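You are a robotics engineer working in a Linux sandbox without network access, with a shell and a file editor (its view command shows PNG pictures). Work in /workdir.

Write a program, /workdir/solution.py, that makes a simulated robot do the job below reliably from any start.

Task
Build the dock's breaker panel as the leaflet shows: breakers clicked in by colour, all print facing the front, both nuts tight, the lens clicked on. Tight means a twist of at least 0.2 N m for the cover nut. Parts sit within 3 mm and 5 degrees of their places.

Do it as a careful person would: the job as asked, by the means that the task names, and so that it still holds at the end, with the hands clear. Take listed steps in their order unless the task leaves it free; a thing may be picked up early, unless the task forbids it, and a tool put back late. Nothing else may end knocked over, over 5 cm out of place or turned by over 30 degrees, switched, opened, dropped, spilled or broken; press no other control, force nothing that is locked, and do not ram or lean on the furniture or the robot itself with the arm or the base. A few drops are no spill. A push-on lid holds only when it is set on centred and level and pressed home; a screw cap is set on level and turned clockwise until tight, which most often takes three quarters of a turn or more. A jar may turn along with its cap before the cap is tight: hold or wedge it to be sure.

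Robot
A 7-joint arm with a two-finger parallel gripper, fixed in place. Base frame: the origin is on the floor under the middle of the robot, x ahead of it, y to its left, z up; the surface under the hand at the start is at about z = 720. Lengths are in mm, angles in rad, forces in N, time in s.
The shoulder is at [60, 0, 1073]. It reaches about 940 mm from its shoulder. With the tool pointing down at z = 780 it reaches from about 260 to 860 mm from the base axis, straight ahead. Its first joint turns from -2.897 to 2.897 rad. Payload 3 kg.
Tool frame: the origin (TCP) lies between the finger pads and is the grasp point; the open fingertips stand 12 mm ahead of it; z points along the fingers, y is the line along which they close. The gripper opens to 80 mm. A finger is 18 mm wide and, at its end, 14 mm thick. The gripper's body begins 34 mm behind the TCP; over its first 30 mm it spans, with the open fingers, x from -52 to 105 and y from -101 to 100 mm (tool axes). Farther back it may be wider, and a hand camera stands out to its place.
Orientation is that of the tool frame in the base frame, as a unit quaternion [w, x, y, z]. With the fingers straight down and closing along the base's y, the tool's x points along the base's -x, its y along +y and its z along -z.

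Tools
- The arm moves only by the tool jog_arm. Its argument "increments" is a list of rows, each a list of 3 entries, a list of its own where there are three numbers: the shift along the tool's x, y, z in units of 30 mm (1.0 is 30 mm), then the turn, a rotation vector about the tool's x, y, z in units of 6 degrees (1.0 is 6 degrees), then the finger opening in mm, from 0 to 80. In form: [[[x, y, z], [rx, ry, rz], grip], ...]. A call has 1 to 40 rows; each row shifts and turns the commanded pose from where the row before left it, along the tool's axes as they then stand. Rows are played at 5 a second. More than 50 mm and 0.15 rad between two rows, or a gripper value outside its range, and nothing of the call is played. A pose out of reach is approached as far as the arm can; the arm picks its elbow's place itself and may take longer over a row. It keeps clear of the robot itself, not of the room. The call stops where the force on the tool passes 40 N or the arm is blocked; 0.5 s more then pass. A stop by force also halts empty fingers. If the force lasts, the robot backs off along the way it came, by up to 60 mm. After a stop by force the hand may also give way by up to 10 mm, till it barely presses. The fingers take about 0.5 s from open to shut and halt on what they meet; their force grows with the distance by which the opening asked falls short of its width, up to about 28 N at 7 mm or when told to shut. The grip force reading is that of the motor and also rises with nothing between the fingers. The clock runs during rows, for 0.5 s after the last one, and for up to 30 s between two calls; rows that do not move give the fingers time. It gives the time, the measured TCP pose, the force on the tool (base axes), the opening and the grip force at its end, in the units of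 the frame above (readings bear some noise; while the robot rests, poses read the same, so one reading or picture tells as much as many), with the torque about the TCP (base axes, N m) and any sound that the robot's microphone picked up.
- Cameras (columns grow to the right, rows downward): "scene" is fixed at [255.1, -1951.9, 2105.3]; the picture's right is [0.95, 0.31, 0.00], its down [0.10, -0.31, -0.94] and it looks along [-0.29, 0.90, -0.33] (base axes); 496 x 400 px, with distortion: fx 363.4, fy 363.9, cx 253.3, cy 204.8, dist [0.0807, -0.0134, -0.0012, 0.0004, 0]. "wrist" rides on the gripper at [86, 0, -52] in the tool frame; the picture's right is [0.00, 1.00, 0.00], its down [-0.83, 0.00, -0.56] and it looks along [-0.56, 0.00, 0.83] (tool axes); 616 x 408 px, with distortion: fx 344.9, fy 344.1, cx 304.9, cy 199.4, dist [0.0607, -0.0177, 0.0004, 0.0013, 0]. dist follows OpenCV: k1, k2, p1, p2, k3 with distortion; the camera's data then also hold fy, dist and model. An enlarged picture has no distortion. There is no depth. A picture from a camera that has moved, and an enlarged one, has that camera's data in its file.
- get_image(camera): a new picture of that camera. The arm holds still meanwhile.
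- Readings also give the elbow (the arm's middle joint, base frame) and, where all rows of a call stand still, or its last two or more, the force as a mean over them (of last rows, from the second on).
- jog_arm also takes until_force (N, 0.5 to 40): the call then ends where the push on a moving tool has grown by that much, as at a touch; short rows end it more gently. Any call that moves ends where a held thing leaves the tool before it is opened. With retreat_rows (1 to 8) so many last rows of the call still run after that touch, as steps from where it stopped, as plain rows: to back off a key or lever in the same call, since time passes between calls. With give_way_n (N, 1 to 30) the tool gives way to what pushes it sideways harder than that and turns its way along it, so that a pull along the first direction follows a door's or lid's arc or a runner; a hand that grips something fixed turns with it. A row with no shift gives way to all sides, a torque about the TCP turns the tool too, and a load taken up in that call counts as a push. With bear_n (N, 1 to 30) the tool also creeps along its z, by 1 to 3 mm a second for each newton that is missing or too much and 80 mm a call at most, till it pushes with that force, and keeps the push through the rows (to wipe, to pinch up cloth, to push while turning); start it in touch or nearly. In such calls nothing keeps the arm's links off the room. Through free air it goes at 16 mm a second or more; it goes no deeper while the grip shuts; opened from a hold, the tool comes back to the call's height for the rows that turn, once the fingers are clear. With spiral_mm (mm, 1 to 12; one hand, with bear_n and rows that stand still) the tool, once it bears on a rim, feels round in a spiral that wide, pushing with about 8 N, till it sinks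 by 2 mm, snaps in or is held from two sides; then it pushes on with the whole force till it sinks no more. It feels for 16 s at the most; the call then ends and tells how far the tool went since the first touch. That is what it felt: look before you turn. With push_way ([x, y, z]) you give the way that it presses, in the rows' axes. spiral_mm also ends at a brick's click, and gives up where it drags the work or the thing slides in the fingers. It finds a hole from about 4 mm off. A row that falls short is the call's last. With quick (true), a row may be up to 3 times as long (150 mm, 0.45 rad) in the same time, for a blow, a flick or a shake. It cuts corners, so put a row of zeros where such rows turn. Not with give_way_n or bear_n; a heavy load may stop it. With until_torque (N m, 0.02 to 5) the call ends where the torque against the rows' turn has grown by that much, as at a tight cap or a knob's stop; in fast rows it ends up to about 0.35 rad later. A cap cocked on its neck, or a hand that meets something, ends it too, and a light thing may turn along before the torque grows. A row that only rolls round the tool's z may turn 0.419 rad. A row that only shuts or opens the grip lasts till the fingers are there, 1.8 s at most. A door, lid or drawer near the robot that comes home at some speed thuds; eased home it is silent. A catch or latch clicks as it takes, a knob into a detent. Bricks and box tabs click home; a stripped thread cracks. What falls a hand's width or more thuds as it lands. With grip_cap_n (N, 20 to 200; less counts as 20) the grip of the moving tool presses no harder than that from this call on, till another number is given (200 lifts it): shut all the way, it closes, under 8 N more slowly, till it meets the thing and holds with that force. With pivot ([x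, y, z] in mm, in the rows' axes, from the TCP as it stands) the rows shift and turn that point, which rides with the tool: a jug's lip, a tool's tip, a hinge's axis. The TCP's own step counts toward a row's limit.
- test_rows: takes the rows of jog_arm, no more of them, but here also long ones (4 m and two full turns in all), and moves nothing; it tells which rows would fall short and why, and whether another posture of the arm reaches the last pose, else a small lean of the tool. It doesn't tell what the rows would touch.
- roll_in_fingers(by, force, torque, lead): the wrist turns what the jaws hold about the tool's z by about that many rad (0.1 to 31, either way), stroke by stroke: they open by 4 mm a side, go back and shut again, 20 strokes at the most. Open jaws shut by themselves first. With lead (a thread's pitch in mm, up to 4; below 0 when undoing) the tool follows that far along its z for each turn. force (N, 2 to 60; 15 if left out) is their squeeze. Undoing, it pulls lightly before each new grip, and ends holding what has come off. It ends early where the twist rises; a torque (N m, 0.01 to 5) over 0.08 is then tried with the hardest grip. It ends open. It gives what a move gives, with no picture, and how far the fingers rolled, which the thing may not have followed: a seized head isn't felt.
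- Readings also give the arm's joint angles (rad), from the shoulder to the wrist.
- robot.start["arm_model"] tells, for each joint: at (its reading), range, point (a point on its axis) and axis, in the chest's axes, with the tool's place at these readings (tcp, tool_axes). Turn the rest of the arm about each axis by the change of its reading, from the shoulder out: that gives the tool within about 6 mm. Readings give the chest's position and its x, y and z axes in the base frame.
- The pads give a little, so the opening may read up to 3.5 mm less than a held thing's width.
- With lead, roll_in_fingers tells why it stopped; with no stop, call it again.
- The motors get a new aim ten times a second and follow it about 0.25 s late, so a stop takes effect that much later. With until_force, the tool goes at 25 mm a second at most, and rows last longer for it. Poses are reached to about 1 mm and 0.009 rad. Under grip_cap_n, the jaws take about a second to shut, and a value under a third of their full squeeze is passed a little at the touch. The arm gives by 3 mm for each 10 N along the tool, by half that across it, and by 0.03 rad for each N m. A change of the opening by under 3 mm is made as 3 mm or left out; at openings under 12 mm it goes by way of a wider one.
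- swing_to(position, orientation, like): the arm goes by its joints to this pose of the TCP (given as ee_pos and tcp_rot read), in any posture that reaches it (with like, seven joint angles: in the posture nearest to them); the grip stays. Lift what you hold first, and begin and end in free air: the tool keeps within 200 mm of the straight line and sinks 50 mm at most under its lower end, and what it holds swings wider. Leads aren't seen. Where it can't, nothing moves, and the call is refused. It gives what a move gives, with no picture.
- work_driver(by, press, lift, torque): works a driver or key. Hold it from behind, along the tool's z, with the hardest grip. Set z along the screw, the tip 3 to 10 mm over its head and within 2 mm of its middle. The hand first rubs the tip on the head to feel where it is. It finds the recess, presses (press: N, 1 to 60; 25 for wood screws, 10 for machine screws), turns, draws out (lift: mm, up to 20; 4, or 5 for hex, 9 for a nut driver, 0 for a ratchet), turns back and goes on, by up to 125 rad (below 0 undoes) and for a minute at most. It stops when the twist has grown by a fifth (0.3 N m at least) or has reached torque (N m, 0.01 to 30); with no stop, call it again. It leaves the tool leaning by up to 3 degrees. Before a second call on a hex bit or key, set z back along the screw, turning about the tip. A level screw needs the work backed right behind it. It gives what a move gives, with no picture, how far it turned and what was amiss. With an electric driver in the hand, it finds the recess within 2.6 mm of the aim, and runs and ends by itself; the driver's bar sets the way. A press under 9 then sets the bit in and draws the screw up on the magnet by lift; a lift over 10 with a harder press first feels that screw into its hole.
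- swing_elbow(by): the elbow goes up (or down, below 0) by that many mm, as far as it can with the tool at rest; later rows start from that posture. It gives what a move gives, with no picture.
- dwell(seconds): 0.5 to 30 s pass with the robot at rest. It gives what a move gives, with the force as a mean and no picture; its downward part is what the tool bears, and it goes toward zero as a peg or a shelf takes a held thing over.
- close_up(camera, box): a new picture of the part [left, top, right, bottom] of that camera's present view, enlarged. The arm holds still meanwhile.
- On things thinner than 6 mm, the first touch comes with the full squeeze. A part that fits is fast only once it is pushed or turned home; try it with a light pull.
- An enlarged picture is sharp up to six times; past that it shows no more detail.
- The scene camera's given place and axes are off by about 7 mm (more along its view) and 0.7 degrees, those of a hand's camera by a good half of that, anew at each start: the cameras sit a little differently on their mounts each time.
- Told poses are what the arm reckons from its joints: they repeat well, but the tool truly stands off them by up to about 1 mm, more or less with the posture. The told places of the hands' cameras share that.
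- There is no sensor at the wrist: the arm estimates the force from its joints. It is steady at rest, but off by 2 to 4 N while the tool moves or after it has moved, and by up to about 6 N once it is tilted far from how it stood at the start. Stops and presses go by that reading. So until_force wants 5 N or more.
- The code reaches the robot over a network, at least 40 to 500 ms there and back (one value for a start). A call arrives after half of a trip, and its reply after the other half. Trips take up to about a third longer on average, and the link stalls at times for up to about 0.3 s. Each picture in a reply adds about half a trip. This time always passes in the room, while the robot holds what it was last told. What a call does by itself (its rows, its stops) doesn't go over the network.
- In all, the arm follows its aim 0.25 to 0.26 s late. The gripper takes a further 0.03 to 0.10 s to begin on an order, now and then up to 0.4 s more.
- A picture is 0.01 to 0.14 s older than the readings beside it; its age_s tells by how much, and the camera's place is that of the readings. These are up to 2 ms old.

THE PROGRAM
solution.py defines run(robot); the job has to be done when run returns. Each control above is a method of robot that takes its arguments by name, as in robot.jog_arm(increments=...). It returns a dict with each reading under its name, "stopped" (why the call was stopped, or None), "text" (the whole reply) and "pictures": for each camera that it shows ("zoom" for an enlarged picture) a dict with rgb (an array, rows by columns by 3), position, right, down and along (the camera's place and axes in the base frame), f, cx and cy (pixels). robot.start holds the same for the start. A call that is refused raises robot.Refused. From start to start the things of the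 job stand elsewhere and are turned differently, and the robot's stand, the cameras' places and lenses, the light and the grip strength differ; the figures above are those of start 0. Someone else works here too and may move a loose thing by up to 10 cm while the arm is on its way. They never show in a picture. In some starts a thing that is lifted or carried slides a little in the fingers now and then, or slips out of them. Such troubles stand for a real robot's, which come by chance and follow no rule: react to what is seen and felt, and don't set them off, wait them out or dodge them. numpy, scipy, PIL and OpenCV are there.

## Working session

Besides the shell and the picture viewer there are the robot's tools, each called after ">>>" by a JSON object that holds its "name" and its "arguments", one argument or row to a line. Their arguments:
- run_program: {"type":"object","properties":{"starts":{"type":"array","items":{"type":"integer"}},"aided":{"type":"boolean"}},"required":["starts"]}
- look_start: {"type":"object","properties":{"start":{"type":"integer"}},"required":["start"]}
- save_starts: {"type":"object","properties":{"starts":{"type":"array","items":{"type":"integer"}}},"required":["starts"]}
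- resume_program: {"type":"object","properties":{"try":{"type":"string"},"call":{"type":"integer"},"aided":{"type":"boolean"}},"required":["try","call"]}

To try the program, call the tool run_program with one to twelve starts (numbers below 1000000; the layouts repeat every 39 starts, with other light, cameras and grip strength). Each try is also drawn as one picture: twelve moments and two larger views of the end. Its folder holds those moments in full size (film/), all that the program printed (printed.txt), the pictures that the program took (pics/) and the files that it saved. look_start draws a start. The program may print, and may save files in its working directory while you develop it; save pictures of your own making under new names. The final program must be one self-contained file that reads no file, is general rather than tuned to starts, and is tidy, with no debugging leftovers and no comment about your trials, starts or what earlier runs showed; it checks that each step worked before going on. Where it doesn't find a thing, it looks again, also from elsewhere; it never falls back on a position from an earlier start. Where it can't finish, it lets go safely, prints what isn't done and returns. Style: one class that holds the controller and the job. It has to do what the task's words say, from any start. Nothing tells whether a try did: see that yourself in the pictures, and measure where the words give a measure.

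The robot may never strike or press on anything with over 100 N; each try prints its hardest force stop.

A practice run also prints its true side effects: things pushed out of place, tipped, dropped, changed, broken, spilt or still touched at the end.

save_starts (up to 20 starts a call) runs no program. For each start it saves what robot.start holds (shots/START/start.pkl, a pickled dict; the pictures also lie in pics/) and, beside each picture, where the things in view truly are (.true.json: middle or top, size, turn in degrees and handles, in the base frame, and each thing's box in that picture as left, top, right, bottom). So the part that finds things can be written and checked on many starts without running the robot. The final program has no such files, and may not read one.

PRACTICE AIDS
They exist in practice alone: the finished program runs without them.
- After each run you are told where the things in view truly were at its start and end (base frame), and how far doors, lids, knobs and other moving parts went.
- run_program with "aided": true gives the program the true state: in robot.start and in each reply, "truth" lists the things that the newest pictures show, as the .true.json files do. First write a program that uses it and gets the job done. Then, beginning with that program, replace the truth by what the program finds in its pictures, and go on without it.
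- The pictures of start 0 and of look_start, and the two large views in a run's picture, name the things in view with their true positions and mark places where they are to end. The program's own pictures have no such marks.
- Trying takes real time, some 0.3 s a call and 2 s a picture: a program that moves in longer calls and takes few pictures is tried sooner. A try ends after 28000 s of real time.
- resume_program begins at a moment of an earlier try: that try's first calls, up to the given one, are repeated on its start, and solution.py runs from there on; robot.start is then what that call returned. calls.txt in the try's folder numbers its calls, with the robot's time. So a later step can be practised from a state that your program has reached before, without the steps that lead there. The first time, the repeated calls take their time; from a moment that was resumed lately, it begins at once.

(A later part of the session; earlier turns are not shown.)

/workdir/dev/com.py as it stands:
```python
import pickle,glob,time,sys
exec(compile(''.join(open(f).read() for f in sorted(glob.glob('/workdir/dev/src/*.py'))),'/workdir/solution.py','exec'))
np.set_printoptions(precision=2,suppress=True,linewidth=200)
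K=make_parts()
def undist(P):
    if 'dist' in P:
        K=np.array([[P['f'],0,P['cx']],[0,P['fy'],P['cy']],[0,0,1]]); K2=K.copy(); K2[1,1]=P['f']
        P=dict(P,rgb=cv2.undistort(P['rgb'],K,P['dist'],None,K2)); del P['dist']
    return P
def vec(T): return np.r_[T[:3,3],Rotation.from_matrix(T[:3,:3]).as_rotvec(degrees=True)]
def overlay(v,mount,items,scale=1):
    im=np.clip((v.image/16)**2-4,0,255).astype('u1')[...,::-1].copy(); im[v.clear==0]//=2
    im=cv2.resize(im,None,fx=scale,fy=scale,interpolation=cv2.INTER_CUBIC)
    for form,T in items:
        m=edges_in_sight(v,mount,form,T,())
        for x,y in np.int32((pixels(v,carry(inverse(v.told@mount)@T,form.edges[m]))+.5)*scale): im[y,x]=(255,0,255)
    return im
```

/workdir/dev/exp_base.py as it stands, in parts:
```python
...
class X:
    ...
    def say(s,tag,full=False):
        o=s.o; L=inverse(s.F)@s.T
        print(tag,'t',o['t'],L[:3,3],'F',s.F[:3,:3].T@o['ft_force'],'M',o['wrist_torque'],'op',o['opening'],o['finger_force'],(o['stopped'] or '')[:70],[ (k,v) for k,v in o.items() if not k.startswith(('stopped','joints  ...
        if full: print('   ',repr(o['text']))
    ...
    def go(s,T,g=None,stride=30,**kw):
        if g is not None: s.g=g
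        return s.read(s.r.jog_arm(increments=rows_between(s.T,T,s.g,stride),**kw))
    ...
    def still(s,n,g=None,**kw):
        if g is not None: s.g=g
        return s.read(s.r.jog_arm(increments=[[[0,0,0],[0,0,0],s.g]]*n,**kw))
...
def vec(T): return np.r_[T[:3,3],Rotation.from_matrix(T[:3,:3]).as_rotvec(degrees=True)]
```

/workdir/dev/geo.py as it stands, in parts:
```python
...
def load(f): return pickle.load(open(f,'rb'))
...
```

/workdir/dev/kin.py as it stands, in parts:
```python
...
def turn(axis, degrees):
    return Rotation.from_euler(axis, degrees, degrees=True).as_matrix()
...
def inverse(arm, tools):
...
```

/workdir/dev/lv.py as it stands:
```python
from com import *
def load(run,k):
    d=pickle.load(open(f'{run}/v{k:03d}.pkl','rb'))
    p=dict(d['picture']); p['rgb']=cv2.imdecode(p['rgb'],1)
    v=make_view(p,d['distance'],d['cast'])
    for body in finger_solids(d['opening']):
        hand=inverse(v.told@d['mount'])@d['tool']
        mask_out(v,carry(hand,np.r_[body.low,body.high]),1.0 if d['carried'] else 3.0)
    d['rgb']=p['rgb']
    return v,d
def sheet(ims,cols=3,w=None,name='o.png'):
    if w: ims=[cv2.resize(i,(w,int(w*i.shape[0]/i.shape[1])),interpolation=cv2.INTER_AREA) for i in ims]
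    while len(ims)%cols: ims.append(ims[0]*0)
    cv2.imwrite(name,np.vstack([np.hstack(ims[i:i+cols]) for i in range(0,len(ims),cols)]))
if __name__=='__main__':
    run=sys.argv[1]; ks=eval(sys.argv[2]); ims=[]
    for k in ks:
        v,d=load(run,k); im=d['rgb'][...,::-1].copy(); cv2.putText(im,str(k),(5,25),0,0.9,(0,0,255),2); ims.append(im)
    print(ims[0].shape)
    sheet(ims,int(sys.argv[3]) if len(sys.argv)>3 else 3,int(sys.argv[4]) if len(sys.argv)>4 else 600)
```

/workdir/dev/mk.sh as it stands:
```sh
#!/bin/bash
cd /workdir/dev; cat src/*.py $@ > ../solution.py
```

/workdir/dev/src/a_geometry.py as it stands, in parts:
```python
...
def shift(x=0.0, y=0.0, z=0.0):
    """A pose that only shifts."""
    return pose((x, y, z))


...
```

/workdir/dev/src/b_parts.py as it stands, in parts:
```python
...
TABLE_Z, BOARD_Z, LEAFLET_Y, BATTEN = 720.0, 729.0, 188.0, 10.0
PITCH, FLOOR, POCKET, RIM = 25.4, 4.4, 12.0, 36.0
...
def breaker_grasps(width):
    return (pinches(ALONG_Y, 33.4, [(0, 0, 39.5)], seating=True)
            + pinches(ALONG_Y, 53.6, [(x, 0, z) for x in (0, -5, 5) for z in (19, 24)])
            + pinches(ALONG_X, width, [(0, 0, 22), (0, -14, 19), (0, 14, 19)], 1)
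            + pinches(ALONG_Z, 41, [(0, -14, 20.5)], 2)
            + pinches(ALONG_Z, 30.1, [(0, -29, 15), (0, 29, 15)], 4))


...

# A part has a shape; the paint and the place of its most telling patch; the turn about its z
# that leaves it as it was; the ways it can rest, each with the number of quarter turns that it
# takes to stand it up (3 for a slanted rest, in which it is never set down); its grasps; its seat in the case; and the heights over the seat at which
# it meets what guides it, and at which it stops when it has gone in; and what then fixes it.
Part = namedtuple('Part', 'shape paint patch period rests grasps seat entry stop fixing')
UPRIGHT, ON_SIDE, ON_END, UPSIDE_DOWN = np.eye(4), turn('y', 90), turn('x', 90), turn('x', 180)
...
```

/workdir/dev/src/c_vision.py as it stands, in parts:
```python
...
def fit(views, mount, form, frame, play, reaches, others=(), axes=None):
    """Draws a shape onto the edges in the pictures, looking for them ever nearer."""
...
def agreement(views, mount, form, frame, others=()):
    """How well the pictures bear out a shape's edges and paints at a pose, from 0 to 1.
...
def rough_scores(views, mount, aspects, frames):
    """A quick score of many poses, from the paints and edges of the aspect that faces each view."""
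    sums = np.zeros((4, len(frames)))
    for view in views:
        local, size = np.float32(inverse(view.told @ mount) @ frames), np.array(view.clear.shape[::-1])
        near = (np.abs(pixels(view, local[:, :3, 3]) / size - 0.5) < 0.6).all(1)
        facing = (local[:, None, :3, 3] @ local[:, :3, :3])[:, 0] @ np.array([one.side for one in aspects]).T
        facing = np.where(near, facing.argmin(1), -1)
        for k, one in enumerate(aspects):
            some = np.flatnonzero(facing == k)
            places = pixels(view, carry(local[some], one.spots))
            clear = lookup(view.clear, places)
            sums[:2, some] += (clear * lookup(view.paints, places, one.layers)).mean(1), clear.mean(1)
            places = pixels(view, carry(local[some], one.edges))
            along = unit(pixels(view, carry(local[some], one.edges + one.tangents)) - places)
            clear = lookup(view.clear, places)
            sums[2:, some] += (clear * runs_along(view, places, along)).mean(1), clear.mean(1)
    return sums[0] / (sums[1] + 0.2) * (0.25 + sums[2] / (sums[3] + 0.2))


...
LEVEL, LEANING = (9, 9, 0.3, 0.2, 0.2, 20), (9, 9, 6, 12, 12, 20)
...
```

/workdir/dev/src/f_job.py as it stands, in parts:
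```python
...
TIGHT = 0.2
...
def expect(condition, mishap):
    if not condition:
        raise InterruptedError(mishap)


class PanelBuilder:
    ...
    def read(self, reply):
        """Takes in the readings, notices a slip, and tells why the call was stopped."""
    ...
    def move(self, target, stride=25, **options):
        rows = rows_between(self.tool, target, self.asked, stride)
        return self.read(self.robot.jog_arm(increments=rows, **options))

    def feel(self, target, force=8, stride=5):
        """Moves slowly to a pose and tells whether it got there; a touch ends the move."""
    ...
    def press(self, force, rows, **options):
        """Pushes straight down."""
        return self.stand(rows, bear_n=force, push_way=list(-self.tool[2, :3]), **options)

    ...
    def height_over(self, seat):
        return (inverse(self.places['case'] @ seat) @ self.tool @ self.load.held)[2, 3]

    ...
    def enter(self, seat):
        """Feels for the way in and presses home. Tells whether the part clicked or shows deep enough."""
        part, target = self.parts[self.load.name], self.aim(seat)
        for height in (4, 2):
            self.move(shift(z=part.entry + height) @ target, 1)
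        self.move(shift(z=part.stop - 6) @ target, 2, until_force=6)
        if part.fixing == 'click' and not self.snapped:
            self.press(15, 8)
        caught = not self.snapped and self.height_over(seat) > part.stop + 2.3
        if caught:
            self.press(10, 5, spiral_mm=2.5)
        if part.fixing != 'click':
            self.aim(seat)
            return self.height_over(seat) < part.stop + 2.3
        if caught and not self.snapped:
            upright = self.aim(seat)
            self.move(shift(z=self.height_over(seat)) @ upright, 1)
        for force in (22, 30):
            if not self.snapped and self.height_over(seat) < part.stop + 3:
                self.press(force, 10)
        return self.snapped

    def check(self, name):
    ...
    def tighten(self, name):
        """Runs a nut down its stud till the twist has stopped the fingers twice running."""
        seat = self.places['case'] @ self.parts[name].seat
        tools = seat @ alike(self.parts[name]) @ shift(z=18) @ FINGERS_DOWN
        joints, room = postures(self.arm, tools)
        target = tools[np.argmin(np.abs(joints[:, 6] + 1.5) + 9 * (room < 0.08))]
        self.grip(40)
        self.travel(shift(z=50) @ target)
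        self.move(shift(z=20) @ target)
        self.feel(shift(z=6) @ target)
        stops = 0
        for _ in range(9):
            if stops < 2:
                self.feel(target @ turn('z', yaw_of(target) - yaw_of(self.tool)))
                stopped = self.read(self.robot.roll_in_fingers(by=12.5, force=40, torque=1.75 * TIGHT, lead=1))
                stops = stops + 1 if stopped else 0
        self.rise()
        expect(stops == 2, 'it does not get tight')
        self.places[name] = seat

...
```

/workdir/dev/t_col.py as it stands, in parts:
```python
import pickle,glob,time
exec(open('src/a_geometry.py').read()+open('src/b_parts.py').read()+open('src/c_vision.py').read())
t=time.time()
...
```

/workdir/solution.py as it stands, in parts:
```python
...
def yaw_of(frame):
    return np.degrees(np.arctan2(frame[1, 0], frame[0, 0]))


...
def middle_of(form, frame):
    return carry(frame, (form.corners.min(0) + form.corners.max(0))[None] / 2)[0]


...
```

```bash
cd /workdir/runs; sed -n 36,46p 024_start140/log.txt | cut -c1-200; sed -n 70,101p 024_start140/log.txt | cut -c1-200; sed -n 146,158p 024_start140/log.txt | cut -c1-200; head -3 024_start140/calls.txt | cut -c1-300; grep -n -B5 -A2 "limit" 024_start140/calls.txt | cut -c1-330; grep roll 024_start119/calls.txt | cut -c1-250
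```

```text
      v16 locate surge module 0.61 (-172.6 -104.6 12.6 y-164.7 t89.9) moved 0.6 0
      -> inspect True
  search red breaker t=85 cpu=63
    inspect red breaker (-334.8 -68.5 0.8 y-0.2 t0.3) 0.45 t=85 cpu=63
      v18 locate red breaker 0.42 (-334.4 -68.1 1.7 y0.4 t0.3) moved 1.1 1
      v20 locate red breaker ANYHOW 0.48 (-335.3 -68.4 0.3 y-0.1 t0.3) moved 0.7 0
      -> inspect True
  search yellow breaker t=104 cpu=111
    inspect yellow breaker (-245.0 53.0 12.8 y-61.2 t90.2) 0.45 t=104 cpu=111
      v22 locate yellow breaker 0.61 (-245.2 53.0 12.3 y-44.0 t90.0) moved 0.5 0
      -> inspect True
      -> inspect True
  search neutral bar t=176 cpu=120
    inspect neutral bar (1.7 -99.4 0.7 y180.0 t0.6) 0.45 t=176 cpu=120
      v36 locate neutral bar 0.27 (0.3 -99.2 0.5 y-179.9 t0.4) moved 1.4 0
      v38 locate neutral bar ANYHOW 0.31 (1.5 20.2 26.5 y179.6 t136.0) moved 122.4 137
      -> inspect False
    v43 locate neutral bar 0.42 (-375.3 114.6 -0.8 y75.9 t0.5) 
    inspect neutral bar (-375.3 114.6 -0.8 y75.9 t0.5) 0.45 t=237 cpu=175
      v45 locate neutral bar 0.56 (-374.5 113.9 1.6 y76.2 t0.1) moved 2.7 1
      -> inspect True
  next_move main breaker 0 t=254 cpu=178
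    -> next_move Move(w33 o44 seat=seat goal(-63.5 0.0 4.4 y-0.0 t0.0))
  pick main breaker Move(w33 o44 seat=seat goal(-63.5 0.0 4.4 y-0.0 t0.0)) t=254 cpu=178
    v46 locate main breaker 0.63 (-335.1 24.5 0.7 y0.1 t0.3) moved 0.7 0
  insert (-134.3 -760.9 -724.6 y45.0 t0.0) t=268 cpu=179
    approach (-134.3 -760.9 -724.6 y45.0 t0.0) 1.5 t=271 cpu=179
      v47 held 0.68 [-0.36  0.15  0.01  0.01 -0.02  0.01]
      v47 case 0.69 (-0.3 -0.1 0.1 y0.1 t0.0) True
      -> approach True
    enter (-134.3 -760.9 -724.6 y45.0 t0.0) t=275 cpu=180
      v48 held 0.69 [-0.16  0.21  0.12  0.02 -0.01  0.03]
      v48 case 0.72 (-0.3 -0.2 -0.1 y0.1 t0.0) True
      ! stopped in row 4: touch  (-62.8 0.2 56.7 y0.1 t180.0) op 33.6  
        over [ 0.54  0.36  1.64 -0.2  -0.06  0.19]
        over [ 0.61  0.43  1.44 -0.2  -0.06  0.19]
      !  snap (-63.5 0.4 51.5 y0.2 t179.7) op 33.6  
      -> enter True
  release t=286 cpu=180
    ! stopped in row 2: the force on the tool passed its limit at 40 N (the readings are from after the stop)  (-63.5 0.8 48.1 y0.2 t179.7) op 44.5  
  v49 case 0.68 (-0.2 0.4 -0.4 y0.0 t0.0) True
    off seat [ 0.09 -0.12  0.98 -0.04 -0.13 -0.04] lift 1.1 0.67
install surge module t=291 cpu=180
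    enter (-89.4 -716.0 -724.6 y45.0 t0.0) t=408 cpu=193
      v60 held 0.75 [-0.06 -0.4  -0.51 -0.03 -0.    0.1 ]
      v60 case 0.67 (-0.1 0.8 0.1 y-0.0 t0.0) True
      ! stopped in row 6: touch  (-0.6 1.0 53.3 y0.2 t179.9) op 33.3  
        over [-0.07  0.62  1.88 -0.17  0.22  0.02]
        over [-0.04  0.78  1.68 -0.07  0.26  0.02]
      !  snap (-0.3 1.4 52.1 y0.3 t179.9) op 33.3  
      -> enter True
  release t=420 cpu=194
    ! stopped in row 2: the force on the tool passed its limit at 40 N (the readings are from after the stop)  (-0.6 1.2 47.9 y0.3 t179.9) op 44.5  
  v61 case 0.58 (-0.2 0.7 0.6 y-0.0 t0.0) True
    off seat [ 0.58 -0.12  0.8   0.02 -0.29  0.01] lift 0.9 0.67
install yellow breaker t=424 cpu=194
1 4.8 s swing_to
2 4.9 s close_up
3 8.7 s swing_to
423 779.3 s roll_in_fingers
425 829.0 s roll_in_fingers
427 878.2 s roll_in_fingers
429 891.7 s roll_in_fingers
431 914.2 s roll_in_fingers
463 999.3 s roll_in_fingers
465 1049.9 s roll_in_fingers
467 1100.3 s roll_in_fingers
469 1121.7 s roll_in_fingers
471 1157.8 s roll_in_fingers
```

```bash
cd /workdir/dev; awk '$2>275 && $2<295' ../runs/024_start140/calls.txt; python3 lv.py ../runs/024_start140 "[17,18,19,20]" 2 700; cat exp_base.py | head -40
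```

```text
106 276.5 s jog_arm
107 277.6 s jog_arm
108 279.1 s jog_arm
109 281.2 s jog_arm
110 283.8 s jog_arm
111 286.4 s jog_arm
112 288.4 s jog_arm
113 289.3 s jog_arm
114 290.6 s jog_arm
115 290.7 s close_up
(411, 616, 3)

import pickle
np.set_printoptions(precision=2,suppress=True,linewidth=200)
class X:
    def __init__(s,robot,arm=None):
        s.r=robot; s.truth={}; s.read(robot.start); s.g=80
        s.arm=make_arm(robot.start) if 'arm_model' in robot.start else None
    def read(s,o):
        s.o=o; s.T=pose(o['ee_pos'],Rotation.from_quat(np.roll(o['tcp_rot'],-1)).as_matrix())
        for t in o.get('truth',[]): s.truth[t['name']]=t
        if o.get('stopped') and hasattr(s,'F'): s.say('   STOP')
        return o
    def say(s,tag,full=False):
        o=s.o; L=inverse(s.F)@s.T
        print(tag,'t',o['t'],L[:3,3],'F',s.F[:3,:3].T@o['ft_force'],'M',o['wrist_torque'],'op',o['opening'],o['finger_force'],(o['stopped'] or '')[:70],[ (k,v) for k,v in o.items() if not k.startswith(('stopped','joints allow')) and k not in('arm_model','stopped','stops so far','text','t','ee_pos','tcp_rot','ft_force','wrist_torque','opening','finger_force','joint angles','elbow','pictures','truth','chest position','chest axes')])
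        if full: print('   ',repr(o['text']))
    def swing(s,T):
        if s.arm is None: return s.go(T)
        q,room=postures(s.arm,T[None])
        if room[0]<.1: print('room',room)
        s.read(s.r.swing_to(position=list(T[:3,3]),orientation=list(np.roll(Rotation.from_matrix(T[:3,:3]).as_quat(),1)),like=list(q[0])))
    def go(s,T,g=None,stride=30,**kw):
        if g is not None: s.g=g
        return s.read(s.r.jog_arm(increments=rows_between(s.T,T,s.g,stride),**kw))
    def trim(s,T):
        for k in range(4):
            d,a=gap_between(s.T,T)
            if d<.3 and a<.3: break
            s.go(s.T@nudge(.6*np.r_[(inverse(s.T)@T)[:3,3],Rotation.from_matrix((inverse(s.T)@T)[:3,:3]).as_rotvec()]))
    def still(s,n,g=None,**kw):
        if g is not None: s.g=g
        return s.read(s.r.jog_arm(increments=[[[0,0,0],[0,0,0],s.g]]*n,**kw))
    def pic(s,tag,box=(0,0,616,408)):
        o=s.r.close_up(camera='wrist',box=list(box)); P=o['pictures']['zoom']
        for t in o.get('truth',[]): s.truth[t['name']]=t
        pickle.dump(dict(P,opening=s.o['opening'],T=s.T,truth=o.get('truth')),open(tag+'.pkl','wb'))
    def frame(s,n,z=729):
        t=s.truth[n]; return shift(*t['centre'][:2],z)@turn('z',t['yaw'])
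    def pick(s,P,G,w,tag):
        T=P@G; s.swing(shift(z=110)@T); s.go(shift(z=50)@T,w+12); s.go(T,stride=15); s.trim(T); s.still(1,0); s.still(2); s.say(tag+' grip'); s.go(shift(z=110)@T,stride=20); s.say(' lifted'); s.pic(tag+'_held')
```

View /workdir/dev/o.png

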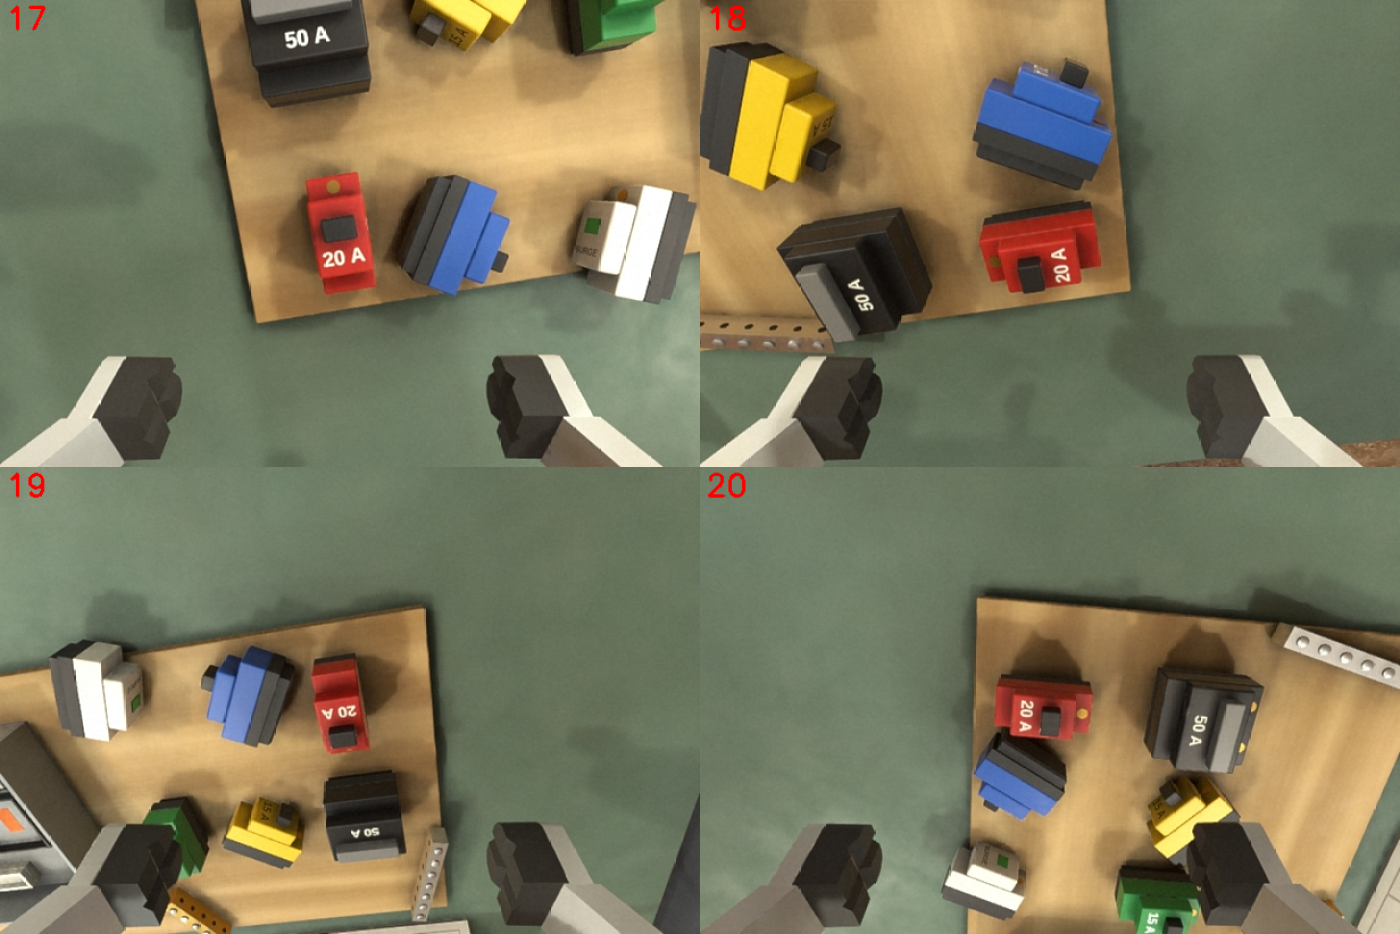

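```bash
cd /workdir/dev; cat > q1.py <<'E'
from t2 import *
run='../runs/024_start140'; _,d=load(run,22); T=d['places']['red breaker']; f=K['red breaker'].shape
for k in (17,18,19,20):
    v,e=load(run,k); F,_=fit([v],d['mount'],f,T,LEVEL,(3,2,1.2,.8,.5)); print(k,e['picture'].get('age_s'),agreement([v],d['mount'],f,F),agreement([v],d['mount'],f,T),vec(inverse(T)@F))
E
python3 q1.py; grep -h "locate" ../runs/024*/log.txt | grep moved | awk '{for(i=1;i<=NF;i++) if($i ~ /^0\.[0-9][0-9]$/){print $i; break}}' | sort | head -12 | xargs
cat > exp3.py <<'E'

def run(robot):
    x=X(robot); x.F=shift(571,443,729)@turn('z',-45); x.g=0; x.say('start')
    x.still(10,bear_n=22); x.say('pressed')
    x.still(3,bear_n=4); x.say('eased')
    x.still(1,44.4); x.say('open')
    x.go(shift(z=18)@x.T,stride=6); x.say('up')
E
./mk.sh exp_base.py exp3.py
```

```text
17 0.131 0.45588907242265736 0.38356268519766235 [ 1.35  0.32  0.1  -0.   -0.03  0.62]
18 0.124 0.6440989011516051 0.4374224454229055 [-0.02 -0.57  0.08  0.04 -0.01  0.56]
19 0.125 0.533714534182549 0.4230085843831319 [-0.39 -0.49  0.02  0.05  0.02 -0.11]
20 0.128 0.588752794689504 0.5688010262166342 [ 0.12  0.23  0.05  0.04 -0.    0.08]
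0.27 0.31 0.42 0.48 0.55 0.56 0.56 0.57 0.57 0.59 0.60 0.60
```

>>> {"name": "resume_program", "arguments": {
  "try": "024_start140",
  "call": 110
}}

```text
start 140: the program ran to its end; ended at 290 s after 4 calls; force stops 0; side effects: none; picture: runs/025_start140/film.png
truly, at the start (base frame, mm): neutral bar middle [386.0, 787.0, 737.0], turned -149.0 degrees; ground bar middle [548.0, 657.0, 737.0], turned -111.0 degrees; panel cover middle [810.0, 286.0, 752.0], turned -45.0 degrees; double breaker middle [350.0, 696.0, 753.0], turned -45.0 degrees; surge module middle [365.0, 509.0, 741.0], turned -99.0 degrees; red breaker middle [284.0, 631.0, 753.0], turned -45.0 degrees; yellow breaker middle [409.0, 650.0, 741.0], turned -8.0 degrees; blue breaker middle [316.0, 580.0, 741.0], turned 126.0 degrees; green breaker middle [449.0, 597.0, 753.0], turned -45.0 degrees; cover nut middle [769.0, 146.0, 737.0], turned -45.0 degrees; cover nut middle [719.0, 196.0, 737.0], turned -45.0 degrees; lamp lens middle [670.0, 245.0, 737.0], turned -45.0 degrees
truly, at the end (base frame, mm): neutral bar middle [386.0, 787.0, 737.0], turned -149.0 degrees; ground bar middle [548.0, 657.0, 737.0], turned -111.0 degrees; panel cover middle [810.0, 286.0, 752.0], turned -45.0 degrees; double breaker middle [525.0, 487.0, 759.0], turned -45.0 degrees; surge module middle [365.0, 509.0, 741.0], turned -99.0 degrees; red breaker middle [285.0, 631.0, 753.0], turned -45.0 degrees; yellow breaker middle [410.0, 650.0, 741.0], turned -10.0 degrees; blue breaker middle [316.0, 581.0, 741.0], turned 126.0 degrees; green breaker middle [449.0, 598.0, 753.0], turned -45.0 degrees; dock panel case middle [570.0, 442.0, 756.0], turned -45.0 degrees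; dock panel parts board middle [598.0, 456.0, 729.0], turned -45.0 degrees; dock panel leaflet middle [641.0, 793.0, 853.0], turned -45.0 degrees; yellow t-shirt middle [946.0, 508.0, 726.0], its own corners (two of the hem, then the upper outer ends) [[741.0, 538.0, 722.0], [976.0, 302.0, 722.0], [980.0, 444.0, 725.0], [886.0, 545.0, 725.0]], the middle of its top edge [876.0, 437.0, 726.0], 52% lying open
truly, parts that move: moth block drawer slides from 0 (shut) to 270 (open) mm: 0 at the start, 0 to 0 on the way, 0 at the end; soap bar drawer slides from 0 (shut) to 270 (open) mm: 0 at the start, 0 to 0 on the way, 0 at the end
start t 283.8 [-64.42  -0.64  52.6 ] F [ -1.63 -11.24  21.2 ] M [-0.31, 0.03, 0.24] op 33.6 31.3  [('mean force', [-9.17, -7.44, 19.92])]
pressed t 286.4 [-64.42  -0.35  52.6 ] F [ -1.7  -10.18  19.2 ] M [-0.29, 0.05, 0.21] op 33.6 31.0  [('mean force', [-8.77, -6.44, 20.38])]
eased t 287.5 [-64.35  -0.71  53.  ] F [-1.13 -0.71  2.4 ] M [-0.13, -0.1, 0.24] op 33.6 30.7  [('mean force', [-2.76, -0.82, 5.95])]
open t 289.1 [-64.28  -0.64  53.1 ] F [-0.78 -0.64  0.  ] M [-0.14, -0.1, 0.24] op 44.8 0.0  [('mean force', [-1.07, 0.08, 0.02])]
up t 290.5 [-64.35  -0.99  68.3 ] F [ 0.07 -0.35 -0.1 ] M [0.1, 0.02, 0.12] op 44.8 0.1  []
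```

```bash
cd /workdir/dev; python3 - <<'E'
def sub(p,pairs):
    s=open(p).read()
    for a,b in pairs:
        assert s.count(a)==1,(p,a)
        s=s.replace(a,b)
    open(p,'w').write(s)
sub('src/f_job.py',[("""        for force in (22, 30):
            if not self.snapped and self.height_over(seat) < part.stop + 3:
                self.press(force, 10)
        return self.snapped
""","""        if self.snapped or self.height_over(seat) < part.stop + 3:
            self.click_home()
        return self.snapped

    def click_home(self):
        \"\"\"Pushes ever harder till the click is heard, and eases off.\"\"\"
        for force in (22, 30):
            if not self.snapped:
                self.press(force, 10)
        if not self.snapped:
            self.move(shift(z=-2) @ self.tool, 0.4, until_force=6)
        self.press(4, 3)
""")])
E
cat src/*.py | awk 'length>108{print length": "$0}'
```

```text
150: # takes to stand it up (3 for a slanted rest, in which it is never set down); its grasps; its seat in the case; and the heights over the seat at which
113:                                 breaker_grasps(23.7 + PITCH * (paint == 'dark')), (x, 0, FLOOR), 7.2, 3, 'click')
109:         facing = (local[:, None, :3, 3] @ local[:, :3, :3])[:, 0] @ np.array([one.side for one in aspects]).T
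115:     yaws = np.array([turn('z', yaw) @ rest for yaw in np.arange(0, part.period if rest is UPRIGHT else 360, step)])
112:     return [frame @ middle @ turn('x', roll) @ inverse(middle) for frame in found for roll in (0, 90, 180, 270)]
111:     heights = np.float32(TABLE_Z + (x < 70) * np.clip(1.5 * (y - LEAFLET_Y), 0, 280) + 150 * (np.abs(x) > 540))
111:                 inside = cv2.fillConvexPoly(np.zeros_like(x[window]), cv2.convexHull(np.int32(cells - low)), 1)
113:                 near, _ = fit(open_views, self.mount, form, frame, (2, 2, 1, 0.2, 0.2, 2), (2, 1.2, 0.8), others)
112:         point, distance = np.r_[middle_of(form, hint)[:2], BOARD_Z + 10], 190 + 0.6 * np.ptp(form.corners[:, 0])
109:         expect(not self.doubts and far < 10 and turned < 16 and room > 0.5, 'things are not where they were')
111:                 stopped = self.read(self.robot.roll_in_fingers(by=12.5, force=40, torque=1.75 * TIGHT, lead=1))
```

```bash
cd /workdir/dev; cat > sub.py <<'E'
def sub(p,pairs):
    s=open(p).read()
    for a,b in pairs:
        assert s.count(a)==1,(p,a,s.count(a))
        s=s.replace(a,b)
    open(p,'w').write(s)
E
python3 - <<'E'
from sub import sub
sub('src/b_parts.py',[("""# A part has a shape; the paint and the place of its most telling patch; the turn about its z
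# that leaves it as it was; the ways it can rest, each with the number of quarter turns that it
# takes to stand it up (3 for a slanted rest, in which it is never set down); its grasps; its seat in the case; and the heights over the seat at which
# it meets what guides it, and at which it stops when it has gone in; and what then fixes it.
""","""# paint, patch: the paint and the place of a part's most telling patch
# period: the turn about its z that leaves it as it was
# rests: the ways it can rest, each with the number of quarter turns that stand it up
#     (3 for a slanted rest, in which it is never set down)
# entry, stop: the heights over its seat at which it meets its guide, and at which it has gone in
# fixing: what holds it then: 'click', 'thread' or None
"""),
("""                                breaker_grasps(23.7 + PITCH * (paint == 'dark')), (x, 0, FLOOR), 7.2, 3, 'click')""",
"""                                breaker_grasps(23.7 + PITCH * (paint == 'dark')),
                                (x, 0, FLOOR), 7.2, 3, 'click')""")])
sub('src/c_vision.py',[
("""    sums = np.zeros((4, len(frames)))
    for view in views:
        local, size""","""    sums, sides = np.zeros((4, len(frames))), np.array([one.side for one in aspects])
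    for view in views:
        local, size"""),
("@ np.array([one.side for one in aspects]).T","@ sides.T"),
("""    yaws = np.array([turn('z', yaw) @ rest for yaw in np.arange(0, part.period if rest is UPRIGHT else 360, step)])
""","""    period = part.period if rest is UPRIGHT else 360
    yaws = np.array([turn('z', yaw) @ rest for yaw in np.arange(0, period, step)])
"""),
("""    return [frame @ middle @ turn('x', roll) @ inverse(middle) for frame in found for roll in (0, 90, 180, 270)]
""","""    rolls = [middle @ turn('x', roll) @ inverse(middle) for roll in (0, 90, 180, 270)]
    return [frame @ roll for frame in found for roll in rolls]
""")])
sub('src/e_plan.py',[
("""    heights = np.float32(TABLE_Z + (x < 70) * np.clip(1.5 * (y - LEAFLET_Y), 0, 280) + 150 * (np.abs(x) > 540))
""","""    leaflet, unseen = (x < 70) * np.clip(1.5 * (y - LEAFLET_Y), 0, 280), 150 * (np.abs(x) > 540)
    heights = np.float32(TABLE_Z + leaflet + unseen)
"""),
("""                inside = cv2.fillConvexPoly(np.zeros_like(x[window]), cv2.convexHull(np.int32(cells - low)), 1)
""","""                outline = cv2.convexHull(np.int32(cells - low))
                inside = cv2.fillConvexPoly(np.zeros_like(x[window]), outline, 1)
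""")])
sub('src/f_job.py',[
("""                near, _ = fit(open_views, self.mount, form, frame, (2, 2, 1, 0.2, 0.2, 2), (2, 1.2, 0.8), others)
""","""                near, _ = fit(open_views, self.mount, form, frame, (2, 2, 1, 0.2, 0.2, 2),
                              (2, 1.2, 0.8), others)
"""),
("""        point, distance = np.r_[middle_of(form, hint)[:2], BOARD_Z + 10], 190 + 0.6 * np.ptp(form.corners[:, 0])
""","""        point = np.r_[middle_of(form, hint)[:2], BOARD_Z + 10]
        distance = 190 + 0.6 * np.ptp(form.corners[:, 0])
"""),
("""        expect(not self.doubts and far < 10 and turned < 16 and room > 0.5, 'things are not where they were')
""","""        expect(not self.doubts and far < 10 and turned < 16 and room > 0.5, 'things have been moved')
"""),
("""            if stops < 2:
                self.feel(target @ turn('z', yaw_of(target) - yaw_of(self.tool)))
                stopped = self.read(self.robot.roll_in_fingers(by=12.5, force=40, torque=1.75 * TIGHT, lead=1))
                stops = stops + 1 if stopped else 0
""","""            self.feel(target @ turn('z', yaw_of(target) - yaw_of(self.tool)))
            stopped = self.read(self.robot.roll_in_fingers(by=12.5, force=40, torque=1.75 * TIGHT, lead=1))
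            stops = stops + 1 if stopped else 0
            if stops == 2:
                break
""")])
E
./mk.sh log.py; python3 -c "
import ast;ast.parse(open('../solution.py').read())"
```

```text
(no output)
```

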